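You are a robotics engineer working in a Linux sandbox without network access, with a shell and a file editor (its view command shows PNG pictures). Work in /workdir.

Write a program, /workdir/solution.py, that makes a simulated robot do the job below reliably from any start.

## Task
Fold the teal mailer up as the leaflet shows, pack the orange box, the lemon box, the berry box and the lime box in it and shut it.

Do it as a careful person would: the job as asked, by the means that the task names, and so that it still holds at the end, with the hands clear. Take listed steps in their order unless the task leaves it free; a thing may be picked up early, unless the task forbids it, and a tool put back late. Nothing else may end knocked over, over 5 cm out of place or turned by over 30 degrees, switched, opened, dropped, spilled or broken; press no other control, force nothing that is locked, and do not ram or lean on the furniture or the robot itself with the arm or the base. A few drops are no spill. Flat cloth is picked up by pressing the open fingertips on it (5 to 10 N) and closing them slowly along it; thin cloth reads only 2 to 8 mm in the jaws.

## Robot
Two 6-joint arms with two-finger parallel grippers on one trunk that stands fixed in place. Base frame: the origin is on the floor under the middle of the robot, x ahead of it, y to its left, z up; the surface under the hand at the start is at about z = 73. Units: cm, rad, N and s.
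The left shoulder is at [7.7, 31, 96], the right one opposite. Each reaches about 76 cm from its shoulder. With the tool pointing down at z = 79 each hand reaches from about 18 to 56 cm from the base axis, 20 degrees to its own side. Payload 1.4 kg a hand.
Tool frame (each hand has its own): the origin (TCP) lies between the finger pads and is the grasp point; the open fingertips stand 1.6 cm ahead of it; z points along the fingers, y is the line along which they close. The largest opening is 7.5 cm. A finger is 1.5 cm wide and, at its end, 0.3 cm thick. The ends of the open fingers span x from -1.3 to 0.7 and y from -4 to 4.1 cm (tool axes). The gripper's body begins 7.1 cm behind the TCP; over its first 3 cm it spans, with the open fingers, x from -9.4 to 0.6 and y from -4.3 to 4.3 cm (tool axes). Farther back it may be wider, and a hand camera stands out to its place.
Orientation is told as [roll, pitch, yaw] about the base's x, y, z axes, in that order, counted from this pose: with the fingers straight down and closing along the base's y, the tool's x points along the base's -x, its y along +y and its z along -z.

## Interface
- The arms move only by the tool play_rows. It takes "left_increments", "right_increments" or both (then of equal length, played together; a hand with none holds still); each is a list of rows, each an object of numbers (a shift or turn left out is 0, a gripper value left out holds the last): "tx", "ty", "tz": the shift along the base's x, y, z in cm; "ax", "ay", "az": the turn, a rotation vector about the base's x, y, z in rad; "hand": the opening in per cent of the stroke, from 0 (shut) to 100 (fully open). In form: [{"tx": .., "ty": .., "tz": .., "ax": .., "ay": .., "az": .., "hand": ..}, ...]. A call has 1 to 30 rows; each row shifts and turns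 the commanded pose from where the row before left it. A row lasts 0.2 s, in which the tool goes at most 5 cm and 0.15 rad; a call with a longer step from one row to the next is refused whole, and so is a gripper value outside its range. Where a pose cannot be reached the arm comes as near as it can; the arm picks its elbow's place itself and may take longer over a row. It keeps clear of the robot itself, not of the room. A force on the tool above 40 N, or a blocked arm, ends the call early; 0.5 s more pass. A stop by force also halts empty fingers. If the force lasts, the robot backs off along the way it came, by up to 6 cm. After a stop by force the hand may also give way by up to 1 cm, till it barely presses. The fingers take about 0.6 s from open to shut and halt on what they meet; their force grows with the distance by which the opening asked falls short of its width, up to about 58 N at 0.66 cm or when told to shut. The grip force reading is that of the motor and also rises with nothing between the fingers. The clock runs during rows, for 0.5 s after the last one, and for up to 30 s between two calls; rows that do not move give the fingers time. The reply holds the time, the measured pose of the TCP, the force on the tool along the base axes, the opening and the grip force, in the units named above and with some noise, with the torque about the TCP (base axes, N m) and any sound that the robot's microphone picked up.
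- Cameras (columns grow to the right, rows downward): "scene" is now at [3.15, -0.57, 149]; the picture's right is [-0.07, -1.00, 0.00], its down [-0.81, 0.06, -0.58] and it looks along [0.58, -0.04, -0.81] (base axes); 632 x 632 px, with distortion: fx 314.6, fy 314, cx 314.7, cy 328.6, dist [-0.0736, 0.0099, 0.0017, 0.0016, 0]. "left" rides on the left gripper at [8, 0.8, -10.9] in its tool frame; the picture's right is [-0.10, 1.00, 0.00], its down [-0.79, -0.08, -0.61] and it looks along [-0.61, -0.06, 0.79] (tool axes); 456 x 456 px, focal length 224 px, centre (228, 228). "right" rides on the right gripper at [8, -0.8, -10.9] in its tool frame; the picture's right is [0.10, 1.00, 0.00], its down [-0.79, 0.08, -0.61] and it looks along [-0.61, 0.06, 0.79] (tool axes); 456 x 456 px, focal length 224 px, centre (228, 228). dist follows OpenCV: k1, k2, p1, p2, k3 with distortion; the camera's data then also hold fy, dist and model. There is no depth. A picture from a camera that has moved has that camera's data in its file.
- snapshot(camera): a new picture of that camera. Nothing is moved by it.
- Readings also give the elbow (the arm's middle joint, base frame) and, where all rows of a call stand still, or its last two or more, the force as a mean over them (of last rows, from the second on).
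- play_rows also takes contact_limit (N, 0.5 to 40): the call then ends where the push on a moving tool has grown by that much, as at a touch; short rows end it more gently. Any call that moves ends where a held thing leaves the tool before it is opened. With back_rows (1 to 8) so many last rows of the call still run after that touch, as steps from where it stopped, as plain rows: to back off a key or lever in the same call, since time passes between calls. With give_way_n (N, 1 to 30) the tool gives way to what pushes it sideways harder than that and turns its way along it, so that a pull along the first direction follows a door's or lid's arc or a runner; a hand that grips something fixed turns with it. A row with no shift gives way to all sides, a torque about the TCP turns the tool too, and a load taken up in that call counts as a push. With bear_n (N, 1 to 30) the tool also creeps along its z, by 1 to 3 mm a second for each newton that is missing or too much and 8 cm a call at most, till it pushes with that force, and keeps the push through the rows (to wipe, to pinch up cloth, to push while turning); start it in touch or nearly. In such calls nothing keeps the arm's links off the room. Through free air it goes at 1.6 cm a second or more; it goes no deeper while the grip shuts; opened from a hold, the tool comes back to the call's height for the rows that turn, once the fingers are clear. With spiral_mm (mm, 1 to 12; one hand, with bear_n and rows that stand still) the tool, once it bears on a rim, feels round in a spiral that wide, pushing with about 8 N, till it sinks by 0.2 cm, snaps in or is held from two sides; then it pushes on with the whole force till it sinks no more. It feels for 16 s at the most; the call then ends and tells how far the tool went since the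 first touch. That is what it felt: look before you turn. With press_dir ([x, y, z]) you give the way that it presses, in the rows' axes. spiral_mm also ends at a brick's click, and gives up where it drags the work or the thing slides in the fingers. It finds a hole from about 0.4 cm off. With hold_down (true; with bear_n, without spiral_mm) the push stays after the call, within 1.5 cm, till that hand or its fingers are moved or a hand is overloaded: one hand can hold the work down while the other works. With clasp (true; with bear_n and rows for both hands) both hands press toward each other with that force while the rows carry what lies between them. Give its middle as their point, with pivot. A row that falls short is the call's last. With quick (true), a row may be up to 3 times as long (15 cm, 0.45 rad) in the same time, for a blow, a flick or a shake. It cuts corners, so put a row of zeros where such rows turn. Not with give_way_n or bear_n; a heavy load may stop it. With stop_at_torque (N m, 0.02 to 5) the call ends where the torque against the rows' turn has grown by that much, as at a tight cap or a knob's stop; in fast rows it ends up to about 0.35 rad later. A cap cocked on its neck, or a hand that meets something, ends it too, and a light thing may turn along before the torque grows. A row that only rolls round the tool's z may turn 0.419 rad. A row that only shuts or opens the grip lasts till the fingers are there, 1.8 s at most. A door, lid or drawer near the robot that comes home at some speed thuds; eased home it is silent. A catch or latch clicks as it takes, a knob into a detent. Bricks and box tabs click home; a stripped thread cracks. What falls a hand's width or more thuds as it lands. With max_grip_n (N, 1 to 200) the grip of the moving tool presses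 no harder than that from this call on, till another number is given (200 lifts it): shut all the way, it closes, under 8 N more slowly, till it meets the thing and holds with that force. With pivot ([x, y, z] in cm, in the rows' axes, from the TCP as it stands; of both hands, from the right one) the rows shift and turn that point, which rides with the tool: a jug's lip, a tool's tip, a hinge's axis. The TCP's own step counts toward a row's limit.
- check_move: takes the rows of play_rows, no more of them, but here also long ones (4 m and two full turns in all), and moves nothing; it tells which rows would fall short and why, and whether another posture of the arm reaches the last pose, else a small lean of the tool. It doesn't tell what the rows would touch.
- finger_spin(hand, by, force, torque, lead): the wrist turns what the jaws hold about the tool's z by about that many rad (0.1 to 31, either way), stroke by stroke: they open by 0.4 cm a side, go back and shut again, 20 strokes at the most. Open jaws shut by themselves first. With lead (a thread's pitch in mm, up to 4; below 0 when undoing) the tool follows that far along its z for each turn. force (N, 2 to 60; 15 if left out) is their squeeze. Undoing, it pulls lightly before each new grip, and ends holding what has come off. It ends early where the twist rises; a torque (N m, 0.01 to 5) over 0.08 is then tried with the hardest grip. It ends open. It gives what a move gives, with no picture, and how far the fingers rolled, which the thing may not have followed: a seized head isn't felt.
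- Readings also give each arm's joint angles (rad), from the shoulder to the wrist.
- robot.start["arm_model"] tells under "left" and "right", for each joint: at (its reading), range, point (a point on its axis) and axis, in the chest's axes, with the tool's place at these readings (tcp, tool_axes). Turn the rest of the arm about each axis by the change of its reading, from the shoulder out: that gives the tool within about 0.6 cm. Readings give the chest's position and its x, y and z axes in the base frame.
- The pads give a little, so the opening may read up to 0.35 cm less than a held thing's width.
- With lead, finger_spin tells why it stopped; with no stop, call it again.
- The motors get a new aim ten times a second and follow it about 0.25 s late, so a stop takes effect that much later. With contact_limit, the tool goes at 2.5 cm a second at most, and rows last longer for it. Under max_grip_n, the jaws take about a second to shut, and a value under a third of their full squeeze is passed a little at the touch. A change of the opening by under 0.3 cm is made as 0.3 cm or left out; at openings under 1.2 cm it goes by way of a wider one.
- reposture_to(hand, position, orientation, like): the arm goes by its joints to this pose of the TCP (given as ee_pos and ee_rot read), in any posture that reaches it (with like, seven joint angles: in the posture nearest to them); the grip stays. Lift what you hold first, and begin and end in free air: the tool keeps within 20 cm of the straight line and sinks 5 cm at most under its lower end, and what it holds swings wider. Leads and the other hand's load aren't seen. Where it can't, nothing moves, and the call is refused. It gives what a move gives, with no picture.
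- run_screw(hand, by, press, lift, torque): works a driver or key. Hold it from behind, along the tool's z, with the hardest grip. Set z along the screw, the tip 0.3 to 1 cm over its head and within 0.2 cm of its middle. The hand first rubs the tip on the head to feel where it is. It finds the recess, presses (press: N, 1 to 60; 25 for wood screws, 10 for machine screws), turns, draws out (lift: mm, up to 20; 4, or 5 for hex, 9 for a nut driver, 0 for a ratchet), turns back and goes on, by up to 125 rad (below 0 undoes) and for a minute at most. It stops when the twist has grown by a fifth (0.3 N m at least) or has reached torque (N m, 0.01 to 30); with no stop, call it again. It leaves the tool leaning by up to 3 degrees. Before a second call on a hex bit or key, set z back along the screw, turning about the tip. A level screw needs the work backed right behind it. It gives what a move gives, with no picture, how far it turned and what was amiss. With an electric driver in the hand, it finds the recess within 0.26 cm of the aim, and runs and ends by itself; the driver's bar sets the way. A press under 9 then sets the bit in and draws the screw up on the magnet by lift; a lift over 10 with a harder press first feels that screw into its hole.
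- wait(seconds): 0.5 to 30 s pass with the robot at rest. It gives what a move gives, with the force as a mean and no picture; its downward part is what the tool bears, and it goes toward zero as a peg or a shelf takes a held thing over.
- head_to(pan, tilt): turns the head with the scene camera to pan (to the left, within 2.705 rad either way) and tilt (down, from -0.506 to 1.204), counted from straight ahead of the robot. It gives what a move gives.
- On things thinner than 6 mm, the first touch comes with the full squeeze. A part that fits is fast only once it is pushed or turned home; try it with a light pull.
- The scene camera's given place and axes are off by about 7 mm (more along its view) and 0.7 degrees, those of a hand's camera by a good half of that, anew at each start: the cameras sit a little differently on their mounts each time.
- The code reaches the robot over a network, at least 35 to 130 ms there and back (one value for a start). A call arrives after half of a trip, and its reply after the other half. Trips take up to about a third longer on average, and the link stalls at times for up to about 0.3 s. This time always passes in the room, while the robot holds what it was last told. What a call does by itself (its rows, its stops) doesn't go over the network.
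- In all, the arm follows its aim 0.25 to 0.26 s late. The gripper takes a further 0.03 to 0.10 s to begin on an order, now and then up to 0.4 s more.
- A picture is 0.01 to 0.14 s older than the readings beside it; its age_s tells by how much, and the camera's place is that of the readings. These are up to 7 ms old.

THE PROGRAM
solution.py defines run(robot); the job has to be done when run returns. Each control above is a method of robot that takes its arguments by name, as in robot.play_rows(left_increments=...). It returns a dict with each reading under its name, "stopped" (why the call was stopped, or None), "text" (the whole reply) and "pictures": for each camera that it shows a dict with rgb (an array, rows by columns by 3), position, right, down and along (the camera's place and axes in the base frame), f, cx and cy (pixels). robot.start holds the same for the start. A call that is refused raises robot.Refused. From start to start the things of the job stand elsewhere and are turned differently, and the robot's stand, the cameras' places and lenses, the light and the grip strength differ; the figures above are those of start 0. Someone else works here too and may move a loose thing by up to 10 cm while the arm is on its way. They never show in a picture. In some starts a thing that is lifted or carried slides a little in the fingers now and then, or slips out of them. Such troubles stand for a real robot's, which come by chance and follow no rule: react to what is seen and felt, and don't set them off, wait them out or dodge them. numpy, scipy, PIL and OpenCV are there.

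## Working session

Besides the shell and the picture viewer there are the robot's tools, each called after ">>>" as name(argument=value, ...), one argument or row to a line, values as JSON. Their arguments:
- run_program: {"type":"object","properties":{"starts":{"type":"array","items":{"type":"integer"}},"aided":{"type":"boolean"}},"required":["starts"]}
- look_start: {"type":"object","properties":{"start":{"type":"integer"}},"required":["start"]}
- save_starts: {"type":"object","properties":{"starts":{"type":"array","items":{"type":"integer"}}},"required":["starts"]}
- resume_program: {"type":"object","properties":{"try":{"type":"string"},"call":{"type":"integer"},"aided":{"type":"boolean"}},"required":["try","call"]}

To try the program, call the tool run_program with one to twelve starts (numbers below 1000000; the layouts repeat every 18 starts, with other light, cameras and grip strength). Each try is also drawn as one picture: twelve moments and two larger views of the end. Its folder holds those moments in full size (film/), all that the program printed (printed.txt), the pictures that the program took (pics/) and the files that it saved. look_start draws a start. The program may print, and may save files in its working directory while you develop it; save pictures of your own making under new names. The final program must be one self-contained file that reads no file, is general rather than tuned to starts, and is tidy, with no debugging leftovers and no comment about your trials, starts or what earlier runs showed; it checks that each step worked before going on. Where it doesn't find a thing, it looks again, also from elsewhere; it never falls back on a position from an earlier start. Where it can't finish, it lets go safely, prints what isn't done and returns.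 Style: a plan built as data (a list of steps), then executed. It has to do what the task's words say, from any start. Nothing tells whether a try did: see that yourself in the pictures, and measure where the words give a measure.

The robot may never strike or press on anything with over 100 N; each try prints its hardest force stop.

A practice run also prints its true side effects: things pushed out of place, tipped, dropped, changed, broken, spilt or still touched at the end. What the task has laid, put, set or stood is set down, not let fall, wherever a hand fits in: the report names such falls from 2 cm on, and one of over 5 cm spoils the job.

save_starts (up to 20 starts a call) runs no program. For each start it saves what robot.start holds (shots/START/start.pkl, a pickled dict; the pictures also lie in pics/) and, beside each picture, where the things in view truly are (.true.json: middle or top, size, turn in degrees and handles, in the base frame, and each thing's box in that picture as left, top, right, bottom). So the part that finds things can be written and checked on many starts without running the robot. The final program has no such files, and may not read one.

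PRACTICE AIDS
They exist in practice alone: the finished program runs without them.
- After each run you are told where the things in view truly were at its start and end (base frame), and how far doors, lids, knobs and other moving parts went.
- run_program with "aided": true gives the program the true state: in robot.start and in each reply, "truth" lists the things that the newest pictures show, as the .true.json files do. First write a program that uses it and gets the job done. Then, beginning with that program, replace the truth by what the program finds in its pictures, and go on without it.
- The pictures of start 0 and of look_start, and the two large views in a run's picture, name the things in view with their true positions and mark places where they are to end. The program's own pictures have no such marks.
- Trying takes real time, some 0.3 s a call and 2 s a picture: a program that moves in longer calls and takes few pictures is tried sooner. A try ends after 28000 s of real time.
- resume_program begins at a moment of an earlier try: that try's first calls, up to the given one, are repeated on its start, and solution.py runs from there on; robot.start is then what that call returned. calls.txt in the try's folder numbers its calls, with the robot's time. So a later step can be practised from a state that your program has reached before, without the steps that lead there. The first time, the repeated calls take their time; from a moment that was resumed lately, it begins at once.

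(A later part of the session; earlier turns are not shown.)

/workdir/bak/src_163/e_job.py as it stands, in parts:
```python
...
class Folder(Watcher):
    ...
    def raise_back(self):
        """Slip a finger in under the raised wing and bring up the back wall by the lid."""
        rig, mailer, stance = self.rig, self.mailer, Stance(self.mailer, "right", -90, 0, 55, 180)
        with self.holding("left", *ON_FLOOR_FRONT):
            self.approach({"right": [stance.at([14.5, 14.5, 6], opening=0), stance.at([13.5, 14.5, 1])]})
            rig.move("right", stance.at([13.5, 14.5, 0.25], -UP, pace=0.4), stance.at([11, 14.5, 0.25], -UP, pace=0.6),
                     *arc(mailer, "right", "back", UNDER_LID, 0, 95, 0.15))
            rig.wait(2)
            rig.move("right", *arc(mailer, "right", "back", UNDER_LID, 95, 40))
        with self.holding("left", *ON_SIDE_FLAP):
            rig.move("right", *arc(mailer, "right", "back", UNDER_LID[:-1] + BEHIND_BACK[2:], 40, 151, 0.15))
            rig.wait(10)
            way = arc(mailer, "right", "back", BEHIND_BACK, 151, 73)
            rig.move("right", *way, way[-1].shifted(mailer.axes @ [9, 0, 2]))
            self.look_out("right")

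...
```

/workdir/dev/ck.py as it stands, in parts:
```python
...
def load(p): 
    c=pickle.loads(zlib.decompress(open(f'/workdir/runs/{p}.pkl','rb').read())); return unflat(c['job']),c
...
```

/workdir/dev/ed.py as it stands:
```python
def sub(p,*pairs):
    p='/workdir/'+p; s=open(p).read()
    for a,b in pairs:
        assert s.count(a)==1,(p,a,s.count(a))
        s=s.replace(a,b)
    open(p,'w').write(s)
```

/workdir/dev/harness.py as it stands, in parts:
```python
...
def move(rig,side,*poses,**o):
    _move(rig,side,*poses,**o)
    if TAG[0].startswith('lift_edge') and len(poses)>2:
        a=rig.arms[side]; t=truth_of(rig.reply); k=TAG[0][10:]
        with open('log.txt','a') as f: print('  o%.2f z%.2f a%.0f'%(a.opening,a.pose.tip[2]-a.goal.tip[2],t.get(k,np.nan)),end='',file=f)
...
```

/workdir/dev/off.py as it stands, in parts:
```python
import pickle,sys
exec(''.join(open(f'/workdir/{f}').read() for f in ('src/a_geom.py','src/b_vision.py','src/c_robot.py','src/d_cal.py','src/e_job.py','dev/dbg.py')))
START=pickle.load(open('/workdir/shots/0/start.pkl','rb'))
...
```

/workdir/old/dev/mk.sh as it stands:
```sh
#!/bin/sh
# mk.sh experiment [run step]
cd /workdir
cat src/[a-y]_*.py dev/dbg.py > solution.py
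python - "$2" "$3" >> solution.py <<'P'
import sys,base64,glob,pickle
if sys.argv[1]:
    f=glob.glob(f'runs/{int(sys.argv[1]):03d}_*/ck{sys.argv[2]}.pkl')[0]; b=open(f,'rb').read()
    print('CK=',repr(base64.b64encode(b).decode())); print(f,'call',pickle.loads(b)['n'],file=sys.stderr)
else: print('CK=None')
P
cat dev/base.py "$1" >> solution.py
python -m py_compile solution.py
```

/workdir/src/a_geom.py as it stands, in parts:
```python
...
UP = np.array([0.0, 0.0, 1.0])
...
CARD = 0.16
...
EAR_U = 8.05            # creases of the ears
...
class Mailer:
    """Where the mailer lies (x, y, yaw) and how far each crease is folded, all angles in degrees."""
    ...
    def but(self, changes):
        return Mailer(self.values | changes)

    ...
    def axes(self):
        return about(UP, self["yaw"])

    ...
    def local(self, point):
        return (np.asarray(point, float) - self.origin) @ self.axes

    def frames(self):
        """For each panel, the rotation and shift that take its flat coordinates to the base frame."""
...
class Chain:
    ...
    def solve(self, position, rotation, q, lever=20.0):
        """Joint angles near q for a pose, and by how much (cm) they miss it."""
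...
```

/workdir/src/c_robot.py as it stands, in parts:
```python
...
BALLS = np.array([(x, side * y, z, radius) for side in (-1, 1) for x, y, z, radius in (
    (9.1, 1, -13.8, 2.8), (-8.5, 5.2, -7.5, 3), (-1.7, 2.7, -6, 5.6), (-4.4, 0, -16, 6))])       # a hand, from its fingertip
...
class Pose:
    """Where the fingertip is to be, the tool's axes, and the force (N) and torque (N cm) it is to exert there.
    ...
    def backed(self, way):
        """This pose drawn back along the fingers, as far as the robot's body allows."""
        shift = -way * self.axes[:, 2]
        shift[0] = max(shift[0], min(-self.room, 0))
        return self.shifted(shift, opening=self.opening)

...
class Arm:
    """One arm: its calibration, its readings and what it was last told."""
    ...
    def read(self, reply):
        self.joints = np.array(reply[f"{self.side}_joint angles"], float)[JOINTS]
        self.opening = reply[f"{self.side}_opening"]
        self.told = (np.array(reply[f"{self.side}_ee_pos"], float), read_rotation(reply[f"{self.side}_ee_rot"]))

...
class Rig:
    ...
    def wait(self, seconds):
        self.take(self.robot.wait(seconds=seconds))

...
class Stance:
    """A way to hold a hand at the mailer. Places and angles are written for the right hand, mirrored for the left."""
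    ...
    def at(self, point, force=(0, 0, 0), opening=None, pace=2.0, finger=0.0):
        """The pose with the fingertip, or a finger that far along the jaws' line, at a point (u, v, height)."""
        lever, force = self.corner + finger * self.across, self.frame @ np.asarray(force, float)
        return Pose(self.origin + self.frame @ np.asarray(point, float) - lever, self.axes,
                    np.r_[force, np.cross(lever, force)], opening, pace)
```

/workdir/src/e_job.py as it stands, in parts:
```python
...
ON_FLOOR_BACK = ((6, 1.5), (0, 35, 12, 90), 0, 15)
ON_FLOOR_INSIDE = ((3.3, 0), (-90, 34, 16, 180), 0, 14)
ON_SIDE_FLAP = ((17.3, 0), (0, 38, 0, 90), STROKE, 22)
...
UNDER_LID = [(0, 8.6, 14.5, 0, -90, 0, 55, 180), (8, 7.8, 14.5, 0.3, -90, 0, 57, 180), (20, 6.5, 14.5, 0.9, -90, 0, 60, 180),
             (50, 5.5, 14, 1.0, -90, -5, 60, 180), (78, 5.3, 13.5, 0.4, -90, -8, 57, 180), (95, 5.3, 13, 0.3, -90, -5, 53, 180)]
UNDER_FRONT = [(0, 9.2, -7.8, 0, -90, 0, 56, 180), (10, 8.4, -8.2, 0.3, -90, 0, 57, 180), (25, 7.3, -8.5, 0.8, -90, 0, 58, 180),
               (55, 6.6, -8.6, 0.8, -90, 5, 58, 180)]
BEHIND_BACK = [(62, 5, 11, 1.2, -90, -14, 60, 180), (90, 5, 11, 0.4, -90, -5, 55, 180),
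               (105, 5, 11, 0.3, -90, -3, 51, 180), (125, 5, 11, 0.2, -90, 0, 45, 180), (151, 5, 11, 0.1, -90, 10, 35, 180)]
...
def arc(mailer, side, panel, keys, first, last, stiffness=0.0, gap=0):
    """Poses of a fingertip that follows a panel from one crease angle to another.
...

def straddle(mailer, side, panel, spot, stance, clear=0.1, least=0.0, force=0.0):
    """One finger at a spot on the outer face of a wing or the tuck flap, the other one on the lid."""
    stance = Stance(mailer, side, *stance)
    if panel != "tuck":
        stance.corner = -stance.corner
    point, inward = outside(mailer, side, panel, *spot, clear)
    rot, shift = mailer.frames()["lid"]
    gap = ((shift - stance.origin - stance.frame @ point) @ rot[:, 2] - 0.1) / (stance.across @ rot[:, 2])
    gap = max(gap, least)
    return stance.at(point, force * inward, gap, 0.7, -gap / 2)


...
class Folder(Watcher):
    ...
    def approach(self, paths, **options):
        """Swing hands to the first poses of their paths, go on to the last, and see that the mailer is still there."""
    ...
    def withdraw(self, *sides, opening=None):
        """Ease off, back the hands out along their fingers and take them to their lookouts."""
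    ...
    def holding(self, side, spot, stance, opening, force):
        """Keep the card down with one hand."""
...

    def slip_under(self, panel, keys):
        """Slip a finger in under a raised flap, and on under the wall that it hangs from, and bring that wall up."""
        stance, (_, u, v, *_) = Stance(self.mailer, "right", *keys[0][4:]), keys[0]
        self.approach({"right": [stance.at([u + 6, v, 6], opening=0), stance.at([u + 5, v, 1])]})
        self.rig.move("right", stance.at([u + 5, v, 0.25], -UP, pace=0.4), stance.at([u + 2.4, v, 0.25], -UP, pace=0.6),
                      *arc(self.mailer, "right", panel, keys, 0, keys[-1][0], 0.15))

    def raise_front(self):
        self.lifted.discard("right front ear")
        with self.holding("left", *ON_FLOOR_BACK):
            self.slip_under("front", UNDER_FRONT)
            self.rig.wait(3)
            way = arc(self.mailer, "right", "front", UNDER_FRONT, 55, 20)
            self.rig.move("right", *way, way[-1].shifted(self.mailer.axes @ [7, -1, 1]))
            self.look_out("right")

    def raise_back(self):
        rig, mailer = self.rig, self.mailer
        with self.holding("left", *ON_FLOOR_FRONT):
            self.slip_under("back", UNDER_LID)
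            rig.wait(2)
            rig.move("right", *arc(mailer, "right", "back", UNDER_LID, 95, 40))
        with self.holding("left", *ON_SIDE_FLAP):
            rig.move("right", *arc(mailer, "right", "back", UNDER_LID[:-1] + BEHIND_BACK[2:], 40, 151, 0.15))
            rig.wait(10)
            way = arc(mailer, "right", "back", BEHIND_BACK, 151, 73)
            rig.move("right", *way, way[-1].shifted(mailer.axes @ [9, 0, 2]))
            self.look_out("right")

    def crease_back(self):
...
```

```bash
cd /workdir; cat dev/mk.sh dev/harness.py | head -150; tail -30 runs/170_start57/log.txt | cut -c1-260
```

```text
#!/bin/sh
# mk.sh STOP [run_dir:step|cN ...] ; STOP = None, index, or -n for n steps on; extra code in $EXTRA
cd /workdir
cat src/[a-y]_*.py dev/rec.py dev/harness.py > solution.py
[ -n "$EXTRA" ] && cat $EXTRA >> solution.py
python3 - "$@" >> solution.py <<'P'
import sys,base64,glob,pickle,zlib
a=sys.argv; print('CHEAT=0'); print('STOP=',a[1]); C=[]
for x in a[2:]:
    r,k=x.split(':'); f=glob.glob(f'runs/{r}/ck{k}.pkl')[0]; b=open(f,'rb').read()
    C.append(base64.b64encode(b).decode()); print(f,'call',pickle.loads(zlib.decompress(b))['n'],file=sys.stderr)
print('CK=',repr(C))
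P
python3 -m py_compile solution.py


import sys
GAUGE=[0,np.zeros(3),np.zeros(3)]
def gauged(t):
    t={k:v for k,v in t.items() if k!='tilt'}; p=about(UP,GAUGE[0])@(np.array([t['x'],t['y'],0])-GAUGE[1])+GAUGE[2]
    return Mailer(t|dict(x=p[0],y=p[1],yaw=t['yaw']+GAUGE[0]))
_calibrate=calibrate
def calibrate(rig,sightings):
    m,mi=_calibrate(rig,sightings)
    if TRUTH:
        GAUGE[:]=wrap(m['yaw']-TRUTH['yaw']),np.array([TRUTH['x'],TRUTH['y'],0]),np.array([m['x'],m['y'],0])
    say('cal',[(len(k),round(float(np.median(abs(k))),2)) if len(k) else 0 for k in mi],np.round(GAUGE[0],1),(GAUGE[2]-GAUGE[1]).round(1))
    return m,mi
def say(*a):
    with open('log.txt','a') as f: print(*a,file=f)
_fit=globals().get('fit_mailer'); LAST={}
def fit_mailer(views,mailer,expected,fixed):
    with open('see.pkl','ab') as f: pickle.dump(dict(n=ROBOT[0].n,tag=TAG[0],before=mailer.values,expected=expected,fixed=fixed,truth=gauged(TRUTH).values if TRUTH else None),f)
    m=gauged(TRUTH) if CHEAT else _fit(views,mailer,expected,fixed)
    ch={k:v for k,v in m.values.items() if abs(v-LAST.get(k,0))>(0.3 if k in 'xy' else 1.5) or k in expected}; LAST.update(m.values)
    s=' '.join(f'{ab(k)}={x:.{1 if k in "xy" else 0}f}' for k,x in ch.items())
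    if TRUTH and not CHEAT:
        FRESH={k for f in SEEN[-3:] for k in f}
        t=gauged(TRUTH); s+=' ERR '+' '.join(f'{ab(k)}{wrap(m[k]-x):+.{1 if k in ("x","y","yaw") else 0}f}' for k,x in t.values.items() if k in FRESH and k not in fixed and abs(wrap(m[k]-x))>(0.25 if k in 'xy' else 1 if k=='yaw' else 4))
    say('     ->',s); return m
def flat(o):
    if type(o).__name__ in('Job','Rig','Arm','Chain','Mailer','Pose','Table'): return ('@',type(o).__name__,{k:flat(v) if k!='sightings' else [0]*len(v) for k,v in o.__dict__.items() if k not in('robot','reply','scene','failed')})
    if type(o).__name__=='Box': return ('#',*o)
    if isinstance(o,dict): return {k:flat(v) for k,v in o.items()}
    if isinstance(o,list): return [flat(v) for v in o]
    return o
def unflat(o):
    if isinstance(o,tuple) and o and isinstance(o[0],str) and o[0]=='#': return Box(*o[1:])
    if isinstance(o,tuple) and len(o)==3 and isinstance(o[0],str) and o[0]=='@':
        x=object.__new__(globals()[o[1]]); x.__dict__.update({k:unflat(v) for k,v in o[2].items()})
        if o[1]=='Arm': x.limits=x.chain.limits.copy(); x.limits[2,0]=LEAST_ELBOW
        return x
    if isinstance(o,dict): return {k:unflat(v) for k,v in o.items()}
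    if isinstance(o,list): return [unflat(v) for v in o]
    return o
ROBOT=[None]; SUM=[]; K=[0]; ONLY=None
def save(job,name):
    import zlib
    open(f'ck{name}.pkl','wb').write(zlib.compress(pickle.dumps(dict(n=ROBOT[0].n,k=K[0],job=flat(job),gauge=GAUGE,truth=TRUTH,boxt=BOXT))))
def _wrap(name):
    f=getattr(Job,name)
    def g(job,*a):
        TAG[0]=' '.join([name,*[x for x in a if isinstance(x,str)]]); SUM.append(TAG[0])
        say(f"[c{ROBOT[0].n} t{job.rig.reply['time_s']:.0f}]",TAG[0]); save(job,f'c{ROBOT[0].n}')
        try: return f(job,*a)
        except Exception as e:
            t=ROBOT[0].last['text'] if hasattr(ROBOT[0],'last') else ''; i=t.find('out of reach')
            say('     !!',f'c{ROBOT[0].n}',str(e)[:60],t[i:i+200].split('\n')[0] if i>=0 else ''); raise
    g.__name__=name; return g
_li=Job.look_inside
def li(job):
    _li(job); m=Mailer({k:TRUTH[k] for k in PLACE}) if TRUTH else None
    say('     row',np.round(job.row,1),'true',*[np.r_[m.local(b[:3]),wrap(b[3]-m['yaw']-90,180),b[4]].round(1) for b in BOXT.values() if abs(m.local(b[:3])[0])<9] if m else '')
_move=Rig.move
def move(rig,side,*poses,**o):
    _move(rig,side,*poses,**o)
    if TAG[0].startswith('lift_edge') and len(poses)>2:
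        a=rig.arms[side]; t=truth_of(rig.reply); k=TAG[0][10:]
        with open('log.txt','a') as f: print('  o%.2f z%.2f a%.0f'%(a.opening,a.pose.tip[2]-a.goal.tip[2],t.get(k,np.nan)),end='',file=f)
Rig.move=move
_done={}
def _patch(step):
    act,*a=step.action
    return step._replace(action=(_done.setdefault(act.__name__,_wrap(act.__name__)),*a),needs=tuple(map(_patch,step.needs)),then=tuple(li if f is _li else f for f in step.then))
def run(robot):
    import zlib,collections
    global STOP
    cks=[pickle.loads(zlib.decompress(base64.b64decode(c))) for c in CK]
    ck=min(cks,key=lambda c:sum(abs(a.joints-np.array(robot.start[h+'_joint angles'])[JOINTS]).sum() for h,a in unflat(c['job']).rig.arms.items())) if CK else None
    if ck and STOP and STOP<0: STOP=ck['k']-STOP
    robot=ROBOT[0]=Counting(robot,ck['n'] if ck else 0); first=0
    if ck:
        job=unflat(ck['job']); job.rig.robot=robot; job.__dict__.setdefault('clicked',set(job.latched)); job.holder=None; job.failed=Counter(); job.__dict__.setdefault('row',[]); job.packed=tuple(job.packed); job.__dict__.setdefault('rubbed',set()); job.__dict__.setdefault('lifted',set()); [a.__dict__.setdefault('aim_known',True) for a in job.rig.arms.values()]; job.rig.reply=robot.start; first=ck['k']; GAUGE[:]=ck['gauge']; TRUTH.update(ck['truth']); BOXT.update(ck['boxt']); job.scene=job.rig.look('scene')
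    else: job=Job(robot)
    t0=time.process_time()
    for k,step in list(enumerate(PLAN))[first:STOP]:
        K[0]=k; save(job,k)
        if ONLY is not None and k==first: step=step._replace(needs=(),tries=ONLY) if ONLY>0 else step._replace(tries=-ONLY)
        say(f'== {k} c{robot.n}')
        try: carry_out(job,_patch(step))
        except (Trouble,robot.Refused) as e:
            print('FAILED',k,e); say('FAILED',k,e); break
    else:
        k=len(PLAN[:STOP]); open(f'ck{k}.pkl','wb').write(zlib.compress(pickle.dumps(dict(n=robot.n,k=k,job=flat(job),gauge=GAUGE,truth=TRUTH,boxt=BOXT)))); print('DONE',k)
    try: job.rest(*SIDES)
    except Trouble: t=robot.last['text']; print('REST',t[t.find('out of reach'):][:300])
    print('c',robot.n,'cpu %.0f'%(time.process_time()-t0),{k:n for k,n in collections.Counter(SUM).items() if n>1})
== 6 c167
[c167 t341] slide upright
     -> front=0 back=78 lbe=2 rbe=3 x=41.5 y=2.1 yaw=-89 ERR rbe+4
== 7 c178
== 8 c178
[c178 t360] lift_edge right front ear
  o7.49 z-0.32 a0  o6.76 z-0.32 a1  o6.27 z-0.37 a16  o4.37 z-0.70 a5  o7.49 z0.16 a5     -> rfe=8 ERR 
[c194 t386] lift_edge right front ear
  o7.49 z-0.34 a5  o6.57 z-0.34 a7  o6.50 z-0.39 a19  o5.74 z-0.34 a32  o4.98 z-0.49 a39  o7.49 z-0.10 a11     -> tuck=-3 rfe=13 y=2.9 ERR 
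[c212 t418] lift_edge right front ear
  o7.45 z-0.31 a11  o6.54 z-0.29 a13  o6.04 z-0.37 a24  o5.70 z-0.41 a33  o4.52 z-0.49 a39  o7.49 z0.03 a13     -> tuck=-1 lbe=-2 lr=-3 lw=-4 rfe=15 y=4.0 ERR lw-4
[c228 t449] raise_front
     STOP 240 stopped in row 9 (right hand): the force on the tool passed  ([33.49, -9.69, 74.77], [-0.5, 1.4, -0.5], 0.0)
     !! c241 a move was cut short: stopped in row 9 (right hand): the for 
     -> front=0 lid=-2 tuck=4 lw=-2 rfe=20 ERR 
[c249 t482] slide upright
     -> tuck=2 lfe=1 lbe=2 lw=0 x=41.5 y=2.2 yaw=-90 ERR 
[c260 t497] raise_front
     STOP 270 stopped in row 8 (right hand): the force on the tool passed  ([33.68, -11.68, 75.03], [-0.3, -0.2, 0.1], 0.0)
     !! c271 a move was cut short: stopped in row 8 (right hand): the for 
     -> front=-0 tuck=4 rfe=20 ERR rbe+4
[c279 t528] raise_front
     STOP 292 stopped in row 9 (right hand): the force on the tool passed  ([33.51, -11.24, 74.74], [0.9, 0.5, 0.6], 0.0)
     !! c293 a move was cut short: stopped in row 9 (right hand): the for 
     -> front=0 rfe=20 ERR rbe+4
[c301 t562] raise_front
     STOP 312 stopped in row 8 (right hand): the force on the tool passed  ([33.42, -11.66, 74.74], [0.8, 0.8, 1.0], 0.0)
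     !! c313 a move was cut short: stopped in row 8 (right hand): the for 
     -> front=3 rfe=20 ERR rbe+4
FAILED 8 could not raise the front wall
```

```bash
cd /workdir; cat > /tmp/e.py <<'E'
exec(open('/workdir/dev/ed.py').read())
s=open('src/e_job.py').read()
i=s.index('    def slip_under('); j=s.index('    def raise_back(')
s=s[:i]+'''    def raise_front(self):
        """Scoop the raised ear into the jaws and bring the front wall up by it."""
        rig, mailer, ear = self.rig, self.mailer, max(self.mailer["right front ear"], 40)
        self.lifted.discard("right front ear")
        scoop = ear_grip(mailer, 0, ear, 5.2, 2.4)
        way = [scoop.backed(5), scoop]
        if mailer["right front ear"] < 40:
            low = [Stance(mailer, "right", -90, 8, 48, 180).at([u, -7.1, height], (0, 0, 0), 2.4, pace, 1.2)
                   for u, height, pace in ((16, 6, 2), (14.6, 1, 2), (14, 0.3, 0.4), (11.6, 0.3, 0.6))]
            way = low[:2]
        with self.holding("left", *ON_FLOOR_MIDDLE):
            self.approach({"right": way})
            if mailer["right front ear"] < 40:
                rig.move("right", *low[2:], ear_grip(mailer, 0, ear, 3.3, 2.4, 1.1))
            rig.move("right", ear_grip(mailer, 0, ear, 1.3, 2.4, 0.8))
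            rig.move("right", *[ear_grip(mailer, 0, ear, 1.3, 0)] * 6, max_grip_n=12)
            rig.move("right", *(ear_grip(mailer, angle, ear - angle / 5) for angle in np.linspace(0, 55, 9)[1:]))
            rig.wait(4)
            rig.move("right", *(ear_grip(mailer, angle, ear - 12) for angle in (45, 35, 28)))
            self.withdraw("right", opening=2.4)

'''+s[j:]
s=s.replace('''            self.slip_under("back", UNDER_LID)
''','''            self.approach({"right": [stance.at([14.5, 14.5, 6], opening=0), stance.at([13.5, 14.5, 1])]})
            rig.move("right", stance.at([13.5, 14.5, 0.25], -UP, pace=0.4), stance.at([11, 14.5, 0.25], -UP, pace=0.6),
                     *arc(mailer, "right", "back", UNDER_LID, 0, 95, 0.15))
''').replace('''    def raise_back(self):
        rig, mailer = self.rig, self.mailer
''','''    def raise_back(self):
        """Slip a finger in under the raised wing and bring up the back wall by the lid."""
        rig, mailer, stance = self.rig, self.mailer, Stance(self.mailer, "right", -90, 0, 55, 180)
''')
i=s.index('UNDER_FRONT = '); j=s.index('BEHIND_BACK = ')
s=s[:i]+s[j:]
s=s.replace('ON_FLOOR_INSIDE = ','ON_FLOOR_MIDDLE = ((1, 0), (0, 38, 12, 90), 0, 15)\nON_FLOOR_INSIDE = ')
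s=s.replace('def straddle(','''def ear_grip(mailer, front, ear, along=1.3, opening=None, off=0.0):
    """The jaws on both faces of the right front ear, their tips this far from its crease and their middle this far off it."""
    panel, pitch = "right front ear", 8 + 0.7 * front
    upright, folded = mailer.but({"front": 0, panel: 90}), mailer.but({"front": front, panel: ear})
    pose = Stance(upright, "right", -90, pitch).at([EAR_U - off, -6.7, along + CARD / 2])
    (rot0, shift0), (rot, shift) = upright.frames()[panel], folded.frames()[panel]
    return Pose(rot @ rot0.T @ (pose.tip - shift0) + shift, rot @ rot0.T @ pose.axes, opening=opening, pace=0.8)


def straddle(''')
open('src/e_job.py','w').write(s)
E
python3 /tmp/e.py; cat src/[a-y]_*.py > /tmp/lib.py; cat > /tmp/t.py <<'E'
exec(open('/tmp/lib.py').read())
import pickle,zlib,glob
np.set_printoptions(precision=2,suppress=True)
st=pickle.load(open('shots/0/start.pkl','rb')) if glob.glob('shots/0/start.pkl') else pickle.load(open(glob.glob('shots/*/start.pkl')[0],'rb'))
arm=Arm(st,'right')
for y in (-4,0,4):
  m=Mailer(dict(x=41.5,y=y,yaw=-90))
  P=[Stance(m, "right", -90, 8, 48, 180).at([u, -7.1, h], (0, 0, 0), 2.4, 1, 1.2) for u,h in((16,6),(14,.3),(11.6,.3))]+[ear_grip(m,0,40,3.3,2.4,1.1),ear_grip(m,0,40,1.3,2.4,.8)]+[ear_grip(m,a,40-a/5) for a in (0,20,40,55)]+[ear_grip(m,28,28),ear_grip(m,0,70),ear_grip(m,55,59)]
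  for p in P:
    q=arm.solve(p,margin=0.05); b=p.tip+BALLS[:,:3]@p.axes.T
    cs=np.array([p.tip+p.axes@[x,yy,z] for x in(-9.4,.6) for yy in(-4.3,4.3) for z in(-8.7,)])
    print(y,m.local(p.tip),q,'room %.1f'%p.room,'low',(b[:,2]-BALLS[:,3]-73).round(1),cs[:,2].min().round(1)-73)
E
python3 /tmp/t.py
```

```text
-4 [15.24 -6.66  6.93] [-0.1   0.48  2.22  0.35  0.73  0.  ] room 4.8 low [11.7  5.8  3.5 11.9 13.2 13.6  7.5 11.9] 9.400000000000006
-4 [13.24 -6.66  1.23] [-0.04  0.67  2.26  0.05  0.74  0.1 ] room 4.5 low [ 6.   0.1 -2.2  6.2  7.5  7.9  1.8  6.2] 3.700000000000003
-4 [10.84 -6.66  1.23] [ 0.04  0.66  2.28 -0.06  0.75  0.21] room 4.5 low [ 6.   0.1 -2.2  6.2  7.5  7.9  1.8  6.2] 3.700000000000003
-4 [ 9.92 -6.26  3.08] [ 0.06  0.62  2.28 -0.03  0.72  0.25] room 4.9 low [ 7.5  1.6 -0.6  7.7  9.   9.6  3.5  7.7] 5.299999999999997
-4 [ 8.58 -6.26  1.57] [ 0.1   0.68  2.28 -0.14  0.74  0.31] room 4.9 low [ 6.   0.1 -2.1  6.1  7.5  8.1  2.   6.1] 3.799999999999997
-4 [ 9.09 -6.26  0.95] [ 0.08  0.7   2.28 -0.14  0.73  0.29] room 4.9 low [ 5.4 -0.5 -2.7  5.5  6.9  7.5  1.4  5.5] 3.0999999999999943
-4 [ 9.27 -5.81  1.36] [ 0.06  0.71  2.29 -0.17  0.74  0.56] room 5.1 low [ 7.6 -1.7 -2.6  5.1  9.2  6.2  1.5  5.1] 2.5999999999999943
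-4 [ 9.43 -5.38  1.62] [ 0.06  0.68  2.3  -0.13  0.83  0.83] room 6.4 low [10.5 -1.9 -2.   5.7 11.8  4.9  1.5  5.7] 2.299999999999997
-4 [ 9.54 -5.04  1.72] [ 0.09  0.64  2.27 -0.01  0.94  1.02] room 8.6 low [12.6 -1.1 -1.1  6.7 13.6  4.1  1.6  6.7] 3.0
-4 [ 9.42 -5.72  1.35] [ 0.02  0.76  2.34 -0.33  0.68  0.74] room 5.0 low [ 7.9 -3.2 -3.2  3.7  9.4  4.9  1.   3.7] 1.0
-4 [ 8.52 -6.26  1.36] [0.34 0.53 2.18 0.18 1.3  0.4 ] room 4.9 low [ 9.9  4.7  0.6 10.8 10.6  8.2  2.5 10.8] 7.900000000000006
-4 [ 8.93 -4.52  2.09] [0.24 0.7  1.88 0.54 1.2  0.67] room 10.6 low [13.7  2.8  0.9 10.1 14.3  5.9  2.5 10.1] 7.0
0 [15.24 -6.66  6.93] [0.03 0.46 2.27 0.17 0.75 0.19] room 4.8 low [11.7  5.8  3.5 11.9 13.2 13.6  7.5 11.9] 9.400000000000006
0 [13.24 -6.66  1.23] [ 0.09  0.66  2.3  -0.12  0.77  0.28] room 4.5 low [ 6.   0.1 -2.2  6.2  7.5  7.9  1.8  6.2] 3.700000000000003
0 [10.84 -6.66  1.23] [ 0.17  0.67  2.3  -0.21  0.79  0.39] room 4.5 low [ 6.   0.1 -2.2  6.2  7.5  7.9  1.8  6.2] 3.700000000000003
0 [ 9.92 -6.26  3.08] [ 0.18  0.62  2.3  -0.18  0.77  0.42] room 4.9 low [ 7.5  1.6 -0.6  7.7  9.   9.6  3.5  7.7] 5.299999999999997
0 [ 8.58 -6.26  1.57] [ 0.22  0.69  2.29 -0.28  0.78  0.48] room 4.9 low [ 6.   0.1 -2.1  6.1  7.5  8.1  2.   6.1] 3.799999999999997
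0 [ 9.09 -6.26  0.95] [ 0.21  0.71  2.29 -0.29  0.78  0.46] room 4.9 low [ 5.4 -0.5 -2.7  5.5  6.9  7.5  1.4  5.5] 3.0999999999999943
0 [ 9.27 -5.81  1.36] [ 0.18  0.72  2.3  -0.32  0.78  0.73] room 5.1 low [ 7.6 -1.7 -2.6  5.1  9.2  6.2  1.5  5.1] 2.5999999999999943
0 [ 9.43 -5.38  1.62] [ 0.19  0.68  2.31 -0.26  0.88  1.  ] room 6.4 low [10.5 -1.9 -2.   5.7 11.8  4.9  1.5  5.7] 2.299999999999997
0 [ 9.54 -5.04  1.72] [ 0.21  0.65  2.27 -0.1   0.98  1.17] room 8.6 low [12.6 -1.1 -1.1  6.7 13.6  4.1  1.6  6.7] 3.0
0 [ 9.42 -5.72  1.35] [ 0.15  0.77  2.37 -0.51  0.73  0.93] room 5.0 low [ 7.9 -3.2 -3.2  3.7  9.4  4.9  1.   3.7] 1.0
0 [ 8.52 -6.26  1.36] [0.45 0.57 2.11 0.18 1.32 0.51] room 4.9 low [ 9.9  4.7  0.6 10.8 10.6  8.2  2.5 10.8] 7.900000000000006
0 [ 8.93 -4.52  2.09] [0.34 0.73 1.83 0.52 1.21 0.78] room 10.6 low [13.7  2.8  0.9 10.1 14.3  5.9  2.5 10.1] 7.0
4 [15.24 -6.66  6.93] [0.16 0.45 2.3  0.03 0.79 0.37] room 4.8 low [11.7  5.8  3.5 11.9 13.2 13.6  7.5 11.9] 9.400000000000006
4 [13.24 -6.66  1.23] [ 0.22  0.67  2.3  -0.25  0.81  0.45] room 4.5 low [ 6.   0.1 -2.2  6.2  7.5  7.9  1.8  6.2] 3.700000000000003
4 [10.84 -6.66  1.23] [ 0.29  0.68  2.29 -0.32  0.84  0.54] room 4.5 low [ 6.   0.1 -2.2  6.2  7.5  7.9  1.8  6.2] 3.700000000000003
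4 [ 9.92 -6.26  3.08] [ 0.3   0.64  2.28 -0.3   0.82  0.58] room 4.9 low [ 7.5  1.6 -0.6  7.7  9.   9.6  3.5  7.7] 5.299999999999997
4 [ 8.58 -6.26  1.57] [ 0.34  0.71  2.27 -0.38  0.84  0.62] room 4.9 low [ 6.   0.1 -2.1  6.1  7.5  8.1  2.   6.1] 3.799999999999997
4 [ 9.09 -6.26  0.95] [ 0.33  0.73  2.27 -0.39  0.83  0.6 ] room 4.9 low [ 5.4 -0.5 -2.7  5.5  6.9  7.5  1.4  5.5] 3.0999999999999943
4 [ 9.27 -5.81  1.36] [ 0.3   0.74  2.29 -0.42  0.84  0.88] room 5.1 low [ 7.6 -1.7 -2.6  5.1  9.2  6.2  1.5  5.1] 2.5999999999999943
4 [ 9.43 -5.38  1.62] [ 0.31  0.7   2.29 -0.34  0.93  1.14] room 6.4 low [10.5 -1.9 -2.   5.7 11.8  4.9  1.5  5.7] 2.299999999999997
4 [ 9.54 -5.04  1.72] [ 0.33  0.67  2.24 -0.17  1.02  1.31] room 8.6 low [12.6 -1.1 -1.1  6.7 13.6  4.1  1.6  6.7] 3.0
4 [ 9.42 -5.72  1.35] [ 0.28  0.79  2.36 -0.63  0.8   1.08] room 5.0 low [ 7.9 -3.2 -3.2  3.7  9.4  4.9  1.   3.7] 1.0
4 [ 8.52 -6.26  1.36] [0.55 0.61 2.03 0.19 1.35 0.61] room 4.9 low [ 9.9  4.7  0.6 10.8 10.6  8.2  2.5 10.8] 7.900000000000006
4 [ 8.93 -4.52  2.09] [0.44 0.76 1.76 0.52 1.21 0.88] room 10.6 low [13.7  2.8  0.9 10.1 14.3  5.9  2.5 10.1] 7.0
```

```bash
cd /workdir; cat > /tmp/e.py <<'E'
exec(open('/workdir/dev/ed.py').read())
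sub('src/e_job.py',('8 + 0.7 * front','8 + 0.8 * front'),('ear - angle / 5) for angle in np.linspace(0, 55, 9)[1:]','ear) for angle in np.linspace(0, 55, 9)[1:]'),('ear - 12) for angle in (45, 35, 28)','ear) for angle in (45, 35, 28)'))
E
python3 /tmp/e.py; cat dev/peek3.py; sh dev/mk.sh 10 170_start63:c247 170_start65:c223 170_start57:c228
```

```text
# PEEK=(tag prefix, rows per chunk, cameras, keys); only while PON[0]
_play=Rig.play; PON=[True]
def play(rig,tracks,holding=False,**o):
    if not PON[0] or not TAG[0].startswith(PEEK[0]): return _play(rig,tracks,holding,**o)
    count=max(map(len,tracks.values())); full={h:[row_at(r,(k+1)/count) for k in range(count)] for h,r in tracks.items()}
    for k in range(0,count,PEEK[1]):
        _play(rig,{h:r[k:k+PEEK[1]] for h,r in full.items()},holding,**o); peek(rig,*tracks)
def peek(rig,*sides):
    t={}; tag=TAG[0]; TAG[0]='peek'
    for c in PEEK[2]: rig.look(c); t.update(truth_of(rig.robot.last))
    TAG[0]=tag; m=gauged(TRUTH); f=lambda v,p=1:','.join(f'{x:.{p}f}' for x in v)
    say('  ',rig.robot.n,*[f"{h[0]} {f(m.local(a.pose.tip))} e{f((a.pose.tip-a.goal.tip)@m.axes)} o{a.opening:.1f} F{f(np.array(rig.reply[h+'_contact_force'])@m.axes,0)}" for h,a in rig.arms.items() if h in sides],brief({k:t[k] for k in PEEK[3] if k in t}))
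Rig.play=playruns/170_start63/ckc247.pkl call 247
runs/170_start65/ckc223.pkl call 223
runs/170_start57/ckc228.pkl call 228
```

```bash
cd /workdir; (cat dev/peek3.py; echo; echo 'PEEK=("raise_front",8,("scene",),("front","right front ear"))') > /tmp/x.py; EXTRA=/tmp/x.py sh dev/mk.sh 10 170_start63:c247 170_start65:c223 170_start57:c228
```

```text
runs/170_start63/ckc247.pkl call 247
runs/170_start65/ckc223.pkl call 223
runs/170_start57/ckc228.pkl call 228
```

>>> resume_program(
  try="170_start63",
  call=247,
  aided=true,
)

```text
start 63: the program ran to its end; ended at 836 s after 276 calls; force stops 1, the hardest at 40 N; side effects: none; picture: runs/171_start63/film.png
truly, at the start (base frame, cm): teal mailer middle [28.0, -2.5, 73.1], turned -90.0 degrees; orange box middle [39.0, 30.8, 73.9], turned 124.0 degrees; teal mailer inside top [28.4, -2.5, 73.2], turned -90.0 degrees; lemon box middle [38.3, -18.2, 73.9], turned -162.0 degrees; berry box middle [50.4, 26.1, 73.9], turned -176.0 degrees; lime box middle [52.3, -29.6, 73.9], turned 120.0 degrees; teal mailer right back ear middle [35.2, -12.6, 73.1], turned to 0.0 degrees (shut 90.0, open 0.0); teal mailer right wall top middle [28.0, -16.0, 73.1], turned to -0.0 degrees (shut 90.0, open 0.0); teal mailer right lid wing middle [42.9, -11.8, 73.1], turned to 0.0 degrees (shut 90.0, open 0.0); teal mailer right inner wall middle [28.0, -18.7, 73.1], turned to -0.0 degrees (shut 90.0, open 0.0); teal mailer right outer wall middle [28.0, -13.3, 73.1], turned to -0.0 degrees (shut 90.0, open 0.0); teal mailer back wall middle [35.4, -2.5, 73.1], turned to -0.0 degrees (shut 90.0, open 0.0); teal mailer lid middle [42.7, -2.5, 73.1], turned to -0.0 degrees (shut 90.0, open 0.0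); teal mailer right front ear middle [20.8, -12.6, 73.1], turned to -0.0 degrees (shut 90.0, open 0.0); mill crank middle [39.0, 50.3, 76.1], turned -90.0 degrees; teal mailer tuck flap middle [49.7, -2.5, 73.1], turned to -0.0 degrees (shut 90.0, open 0.0)
truly, at the end (base frame, cm): teal mailer middle [44.0, -1.1, 73.1], turned -83.0 degrees; orange box middle [39.0, 30.8, 73.9], turned 124.0 degrees; teal mailer inside top [44.4, -1.0, 73.2], turned -83.0 degrees; lemon box middle [38.3, -29.9, 73.9], turned 179.0 degrees; berry box middle [54.4, 23.0, 73.9], turned 179.0 degrees; lime box middle [37.9, -36.6, 73.9], turned 180.0 degrees; cracked liner middle [39.5, -49.0, 81.7], turned 90.0 degrees; flask cup middle [37.5, -65.0, 89.6], turned -90.0 degrees; mill crank middle [39.0, 50.3, 76.1], turned -90.0 degrees; domed thumb nut middle [45.0, 47.0, 75.0], turned 90.0 degrees; ring burr middle [33.5, 58.5, 74.3], turned -120.0 degrees; parts board middle [45.0, 50.0, 74.1], turned -90.0 degrees; mill spindle middle [51.0, 53.5, 80.0], turned 90.0 degrees; setting wheel middle [45.0, 53.3, 74.4], turned 90.0 degrees; flask casing middle [37.5, -65.0, 80.5], turned -90.0 degrees; cone burr middle [51.0, 47.0, 75.1], turned 90.0 degrees
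truly, parts that move: teal mailer right back ear turns from 90 (shut) to 0 (open) degrees: 0 at the start, -7.2 to 0.6 on the way, -1 at the end; teal mailer right wall top turns from 90 (shut) to 0 (open) degrees: -0 at the start, -0.2 to 0.1 on the way, 0.1 at the end; teal mailer right lid wing turns from 90 (shut) to 0 (open) degrees: 0 at the start, 0 to 41 on the way, 21.4 at the end; teal mailer right inner wall turns from 90 (shut) to 0 (open) degrees: -0 at the start, -0 to 0.2 on the way, 0.2 at the end; teal mailer right outer wall turns from 90 (shut) to 0 (open) degrees: -0 at the start, -0.2 to 0.2 on the way, 0.1 at the end; teal mailer back wall turns from 90 (shut) to 0 (open) degrees: -0 at the start, -0.3 to 144 on the way, 76 at the end; teal mailer lid turns from 90 (shut) to 0 (open) degrees: -0 at the start, -0 to 7.8 on the way, 0.1 at the end; teal mailer right front ear turns from 90 (shut) to 0 (open) degrees: -0 at the start, -0 to 99.8 on the way, 47.8 at the end
raise the front wall: a move was cut short: stopped in row 5 (left hand): the force on the tool passed its limit at 40 N (the readings are from after the stop); the commanded pose is now the measured one
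FAILED 9 could not crease the front wall
c 523 cpu 46 {'raise_front': 3, 'slide upright': 3, 'crease_front': 4}
```

```bash
cd /workdir; cut -c1-200 runs/171_start63/log.txt | head -90
```

```text
== 8 c248
[c248 t463] raise_front
   250 l -5.7,-1.4,9.2 e-0.1,-0.1,-0.4 o3.0 F-1,1,1 
   252 l -0.6,0.1,1.4 e-0.0,0.1,-0.1 o0.0 F-2,-2,1 
   254 l -0.6,-0.1,1.4 e0.0,-0.1,-0.1 o0.0 F1,3,-1 
   256 l -0.7,-0.1,1.4 e-0.0,-0.1,-0.1 o0.0 F-1,-1,-0 
   259 l -0.8,-0.7,-0.2 e-0.2,-0.7,-0.7 o0.0 F0,-1,16 
   261 r 16.8,-5.6,8.5 e0.1,-0.1,-0.2 o2.5 F0,-0,1 rfe=19
   263 r 15.3,-6.8,6.7 e0.1,-0.2,-0.3 o2.5 F-0,1,1 rfe=19
   265 r 13.9,-6.9,1.8 e0.1,-0.3,-0.1 o2.5 F1,-1,3 rfe=19
   267 r 13.8,-6.7,1.8 e0.0,-0.1,-0.1 o2.5 F1,-1,-1 rfe=19
   269 r 13.9,-6.3,2.0 e0.1,0.3,0.1 o2.5 F-0,0,-1 rfe=19
   271 r 13.7,-6.5,2.0 e-0.1,0.0,0.1 o2.5 F-0,2,-1 rfe=19
   273 r 10.4,-6.7,1.9 e-0.1,-0.2,0.0 o2.5 F0,1,-1 rfe=24
   275 r 9.8,-6.2,3.0 e-0.1,-0.0,-0.1 o2.5 F-0,-2,-2 rfe=39
   277 r 8.5,-5.9,1.7 e-0.1,0.2,0.1 o2.5 F1,-2,1 rfe=36
   279 r 9.0,-5.9,0.8 e0.0,0.3,-0.2 o0.1 F1,-2,0 rfe=40
   281 r 9.0,-5.3,1.1 e-0.3,-0.6,-0.5 o0.2 F-1,-0,-5 front=15 rfe=43
     STOP 282 stopped in row 5 (left hand): the force on the tool passed i ([36.22, -9.05, 75.62], [0.1, 0.4, 0.9], 0.14)
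   284 l -0.5,-0.9,-0.2 e0.4,-0.6,-0.6 o0.0 F-1,-1,16 front=22 rfe=46
     !! c284 a move was cut short: stopped in row 5 (left hand): the forc 
   290 l -12.8,-2.4,12.5 e0.1,0.3,-0.0 o7.5 F-0,-1,-2 r 18.5,-3.1,12.0 e0.0,0.2,0.1 o7.5 F-0,-0,-2 rfe=22
   292 l -18.1,-4.6,16.3 e0.0,0.2,-0.0 o7.5 F0,1,-1 r 20.6,-0.6,16.2 e-0.1,0.2,-0.1 o7.5 F-0,-1,0 
     -> front=7 back=80 lid=-4 tuck=4 lfe=4 rfe=26 rr=2 ri=2 rw=26 x=41.7 y=0.5 yaw=-96 ERR rw+5
[c295 t503] slide upright
     -> tuck=2 lw=-1 rw=21 x=41.4 y=-0.5 yaw=-91 ERR rfe+4
[c307 t518] raise_front
   309 l -5.4,-1.6,9.3 e0.1,-0.3,-0.3 o4.0 F0,-1,2 front=8
   311 l -0.5,0.1,1.5 e0.0,0.1,-0.0 o0.0 F-2,-3,2 front=8
   314 l -0.7,-0.6,-0.2 e-0.2,-0.6,-0.7 o0.0 F-2,-2,19 front=8
   316 r 16.6,-5.4,8.2 e-0.0,-0.1,-0.4 o2.5 F-1,-2,1 front=8 rfe=22
   318 r 15.4,-6.6,6.6 e0.0,-0.1,-0.3 o2.5 F-0,1,1 front=8 rfe=22
   320 r 13.9,-6.7,1.7 e-0.0,-0.3,-0.2 o2.5 F1,1,1 front=8 rfe=22
   322 r 14.1,-6.8,1.7 e0.2,-0.3,-0.2 o2.5 F0,2,-1 front=8 rfe=22
   324 r 13.9,-6.1,2.1 e-0.1,0.3,0.2 o2.5 F0,-1,-1 front=8 rfe=22
   326 r 14.0,-6.1,2.0 e0.0,0.4,0.1 o2.5 F-0,-0,1 front=8 rfe=22
   328 r 10.7,-6.8,1.8 e0.0,-0.4,-0.1 o2.5 F0,1,-2 front=7 rfe=23
   330 r 10.0,-5.9,3.1 e-0.0,0.2,0.0 o2.5 F-0,-0,-2 front=7 rfe=38
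   332 r 8.6,-5.8,1.6 e-0.1,0.4,0.0 o2.5 F1,-1,-0 front=7 rfe=35
   334 r 9.1,-5.9,0.7 e-0.0,0.4,-0.2 o0.2 F-0,-0,1 rfe=41
   336 r 9.0,-5.3,1.1 e-0.2,0.2,-0.5 o0.2 F-2,3,-5 front=19 rfe=42
   338 r 8.9,-4.8,1.4 e-0.4,-0.5,-0.6 o0.7 F-2,-0,-6 front=28 rfe=52
   341 r 9.2,-5.0,1.3 e0.0,0.2,-0.3 o0.2 F-3,0,-1 front=25 rfe=42
   343 r 12.8,-6.2,7.1 e-0.0,-0.0,0.1 o2.4 F-1,2,-1 front=12 rfe=27
   345 r 14.4,-6.2,10.1 e-0.1,0.3,0.2 o2.4 F-1,0,-1 front=12 rfe=27
   347 r 17.6,-4.4,12.5 e-0.1,0.2,0.0 o7.5 F-0,-0,-2 front=12
   349 r 19.3,-1.8,16.4 e-0.1,0.1,0.1 o7.5 F0,-1,-0 front=12
   351 l -4.9,-1.2,7.4 e0.0,-0.0,-0.3 o0.0 F2,2,-1 front=12
   353 l -5.7,-1.5,8.9 e0.0,-0.1,-0.2 o0.0 F3,3,-2 front=12
   355 l -19.7,-3.1,16.4 e-0.0,0.3,0.1 o7.5 F-1,-0,-1 rfe=27
     -> front=10 tuck=-2 rfe=32 ERR rfe+5
[c358 t567] raise_front
   360 l -5.7,-1.6,9.1 e-0.1,-0.2,-0.5 o3.6 F-0,-2,1 front=12
   362 l -0.6,0.1,1.4 e0.0,0.1,-0.1 o0.0 F-1,-1,2 front=12
   364 l -0.8,-0.3,1.1 e-0.2,-0.3,-0.4 o0.0 F1,3,-0 front=12
   366 l -0.6,-0.2,1.4 e0.0,-0.2,-0.1 o0.0 F1,1,-1 front=12
   368 l -0.5,0.1,1.5 e0.1,0.2,0.1 o0.0 F-1,-2,-0 front=12
   371 l -1.0,-0.7,-0.2 e-0.4,-0.7,-0.6 o0.0 F0,-1,15 front=12
   373 r 16.8,-5.0,8.6 e0.1,-0.1,-0.4 o2.4 F-0,1,1 front=12 rfe=27
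   375 r 15.3,-6.7,6.6 e0.0,-0.2,-0.3 o2.4 F-1,-0,2 front=12 rfe=27
   377 r 13.8,-6.8,1.7 e-0.0,-0.3,-0.2 o2.4 F2,-0,2 front=12 rfe=27
   379 r 13.9,-6.6,1.9 e0.1,-0.0,-0.1 o2.4 F0,1,-2 front=12 rfe=27
   381 r 13.9,-6.2,2.0 e0.0,0.3,0.1 o2.4 F-0,-1,-2 front=12 rfe=27
   383 r 13.9,-6.6,2.0 e0.1,-0.1,0.0 o2.4 F1,1,-1 front=12 rfe=27
   385 r 10.9,-7.0,1.1 e0.1,-0.4,-0.1 o2.4 F1,-1,1 front=12 rfe=48
   387 r 9.9,-6.1,3.0 e-0.0,0.1,-0.1 o2.4 F0,2,-2 front=14 rfe=75
   389 r 8.5,-5.9,1.7 e-0.1,0.2,0.1 o2.4 F1,-1,1 front=12 rfe=100
   391 r 9.0,-5.8,1.1 e-0.1,0.4,0.1 o0.0 F-0,-2,2 front=12 rfe=58
   393 r 9.3,-6.0,1.6 e0.1,-0.5,-0.0 o0.0 F1,-0,-2 front=12 rfe=57
   395 r 9.3,-4.6,2.1 e-0.0,0.1,0.2 o0.0 F2,-0,-2 front=13 rfe=68
   398 r 9.4,-5.6,1.4 e0.1,-0.1,-0.2 o0.0 F-0,1,1 front=11 rfe=60
   400 r 12.9,-6.5,7.2 e-0.0,-0.0,0.1 o2.4 F-1,2,-2 front=12 rfe=49
   402 r 14.4,-6.8,10.1 e-0.1,0.2,0.2 o2.4 F-1,-1,-0 front=12 rfe=49
   404 r 17.5,-4.6,12.4 e-0.2,0.1,0.0 o7.5 F0,-1,-1 front=12 rfe=49
   406 r 19.4,-1.9,16.4 e-0.1,0.1,0.1 o7.5 F1,-1,-1 front=12 rfe=49
   408 l -4.9,-1.1,7.8 e-0.1,0.2,0.2 o0.0 F2,2,-1 front=12
   410 l -5.6,-1.4,9.4 e0.0,0.1,0.2 o0.0 F1,0,-0 front=12
   412 l -19.7,-3.3,16.2 e0.1,0.2,-0.1 o7.5 F1,-0,-2 rfe=49
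     -> front=12 tuck=0 rfe=52 rr=1 ri=1 rw=20 ERR 
== 9 c415
[c415 t617] crease_front
     -> front=9 lfe=3 x=41.8 yaw=-89 ERR 
[c435 t662] crease_front
     -> front=16 rbe=-1 x=42.7 yaw=-83 ERR 
[c456 t707] slide upright
     -> front=18 rr=3 ri=3 x=42.1 y=-0.7 yaw=-88 ERR rfe+4
[c468 t724] crease_front
     -> front=48 lfe=0 rfe=50 rr=1 ri=1 rw=22 x=43.4 yaw=-81 ERR 
[c489 t768] slide upright
     -> lid=-6 tuck=3 x=42.2 y=-0.6 yaw=-88 ERR 
```

```bash
cd /workdir; cat > /tmp/e.py <<'E'
exec(open('/workdir/dev/ed.py').read())
s=open('src/e_job.py').read()
i=s.index('    def raise_front('); j=s.index('    def raise_back(')
s=s[:i]+'''    def raise_front(self):
        """Scoop the raised ear into the jaws and bring the front wall up by it."""
        rig, mailer, ear = self.rig, self.mailer, max(self.mailer["right front ear"], 40)
        self.lifted.discard("right front ear")
        edge = max(4.45 * np.sin(np.radians(mailer["right front ear"] - ear)), -1.1)
        scoop = [ear_grip(mailer, 0, ear, spot, 3.2) for spot in (
            (5.8, -8, edge), (3.7, -8, edge), (2.6, -8.4, max(edge, -0.2)), (1.2, -8.9, 1.2))]
        with self.holding("left", *ON_FLOOR_MIDDLE):
            self.approach({"right": [scoop[0].backed(5), scoop[0]]})
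            rig.move("right", *scoop[1:])
            rig.move("right", *[ear_grip(mailer, 0, ear, opening=0)] * 6, max_grip_n=12)
            rig.move("right", *(ear_grip(mailer, angle, ear) for angle in np.linspace(0, 62, 9)[1:]))
            rig.wait(4)
            rig.move("right", *(ear_grip(mailer, angle, ear) for angle in (50, 40, 32)))
            self.withdraw("right", opening=2.4)

'''+s[j:]
i=s.index('def ear_grip('); j=s.index('def straddle(')
s=s[:i]+'''def ear_grip(mailer, front, ear, spot=(1.2, -8.9, 0), opening=None):
    """The jaws on both faces of the right front ear; spot holds the way from its crease, v, and the way off its plane."""
    panel, (along, v, off) = "right front ear", spot
    upright, folded = mailer.but({"front": 0, panel: 90}), mailer.but({"front": front, panel: ear})
    pose = Stance(upright, "right", -90, 8 + 0.75 * front).at([EAR_U - off, v, along + CARD / 2])
    (rot0, shift0), (rot, shift) = upright.frames()[panel], folded.frames()[panel]
    return Pose(rot @ rot0.T @ (pose.tip - shift0) + shift, rot @ rot0.T @ pose.axes, opening=opening, pace=0.6)


'''+s[j:]
open('src/e_job.py','w').write(s)
E
python3 /tmp/e.py; (cat dev/peek3.py; echo; echo 'PEEK=("raise_front",8,("scene",),("front","right front ear"))'; echo 'ONLY=1') > /tmp/x.py; EXTRA=/tmp/x.py sh dev/mk.sh 9 170_start63:c247 170_start65:c223 170_start57:c228
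```

```text
runs/170_start63/ckc247.pkl call 247
runs/170_start65/ckc223.pkl call 223
runs/170_start57/ckc228.pkl call 228
```

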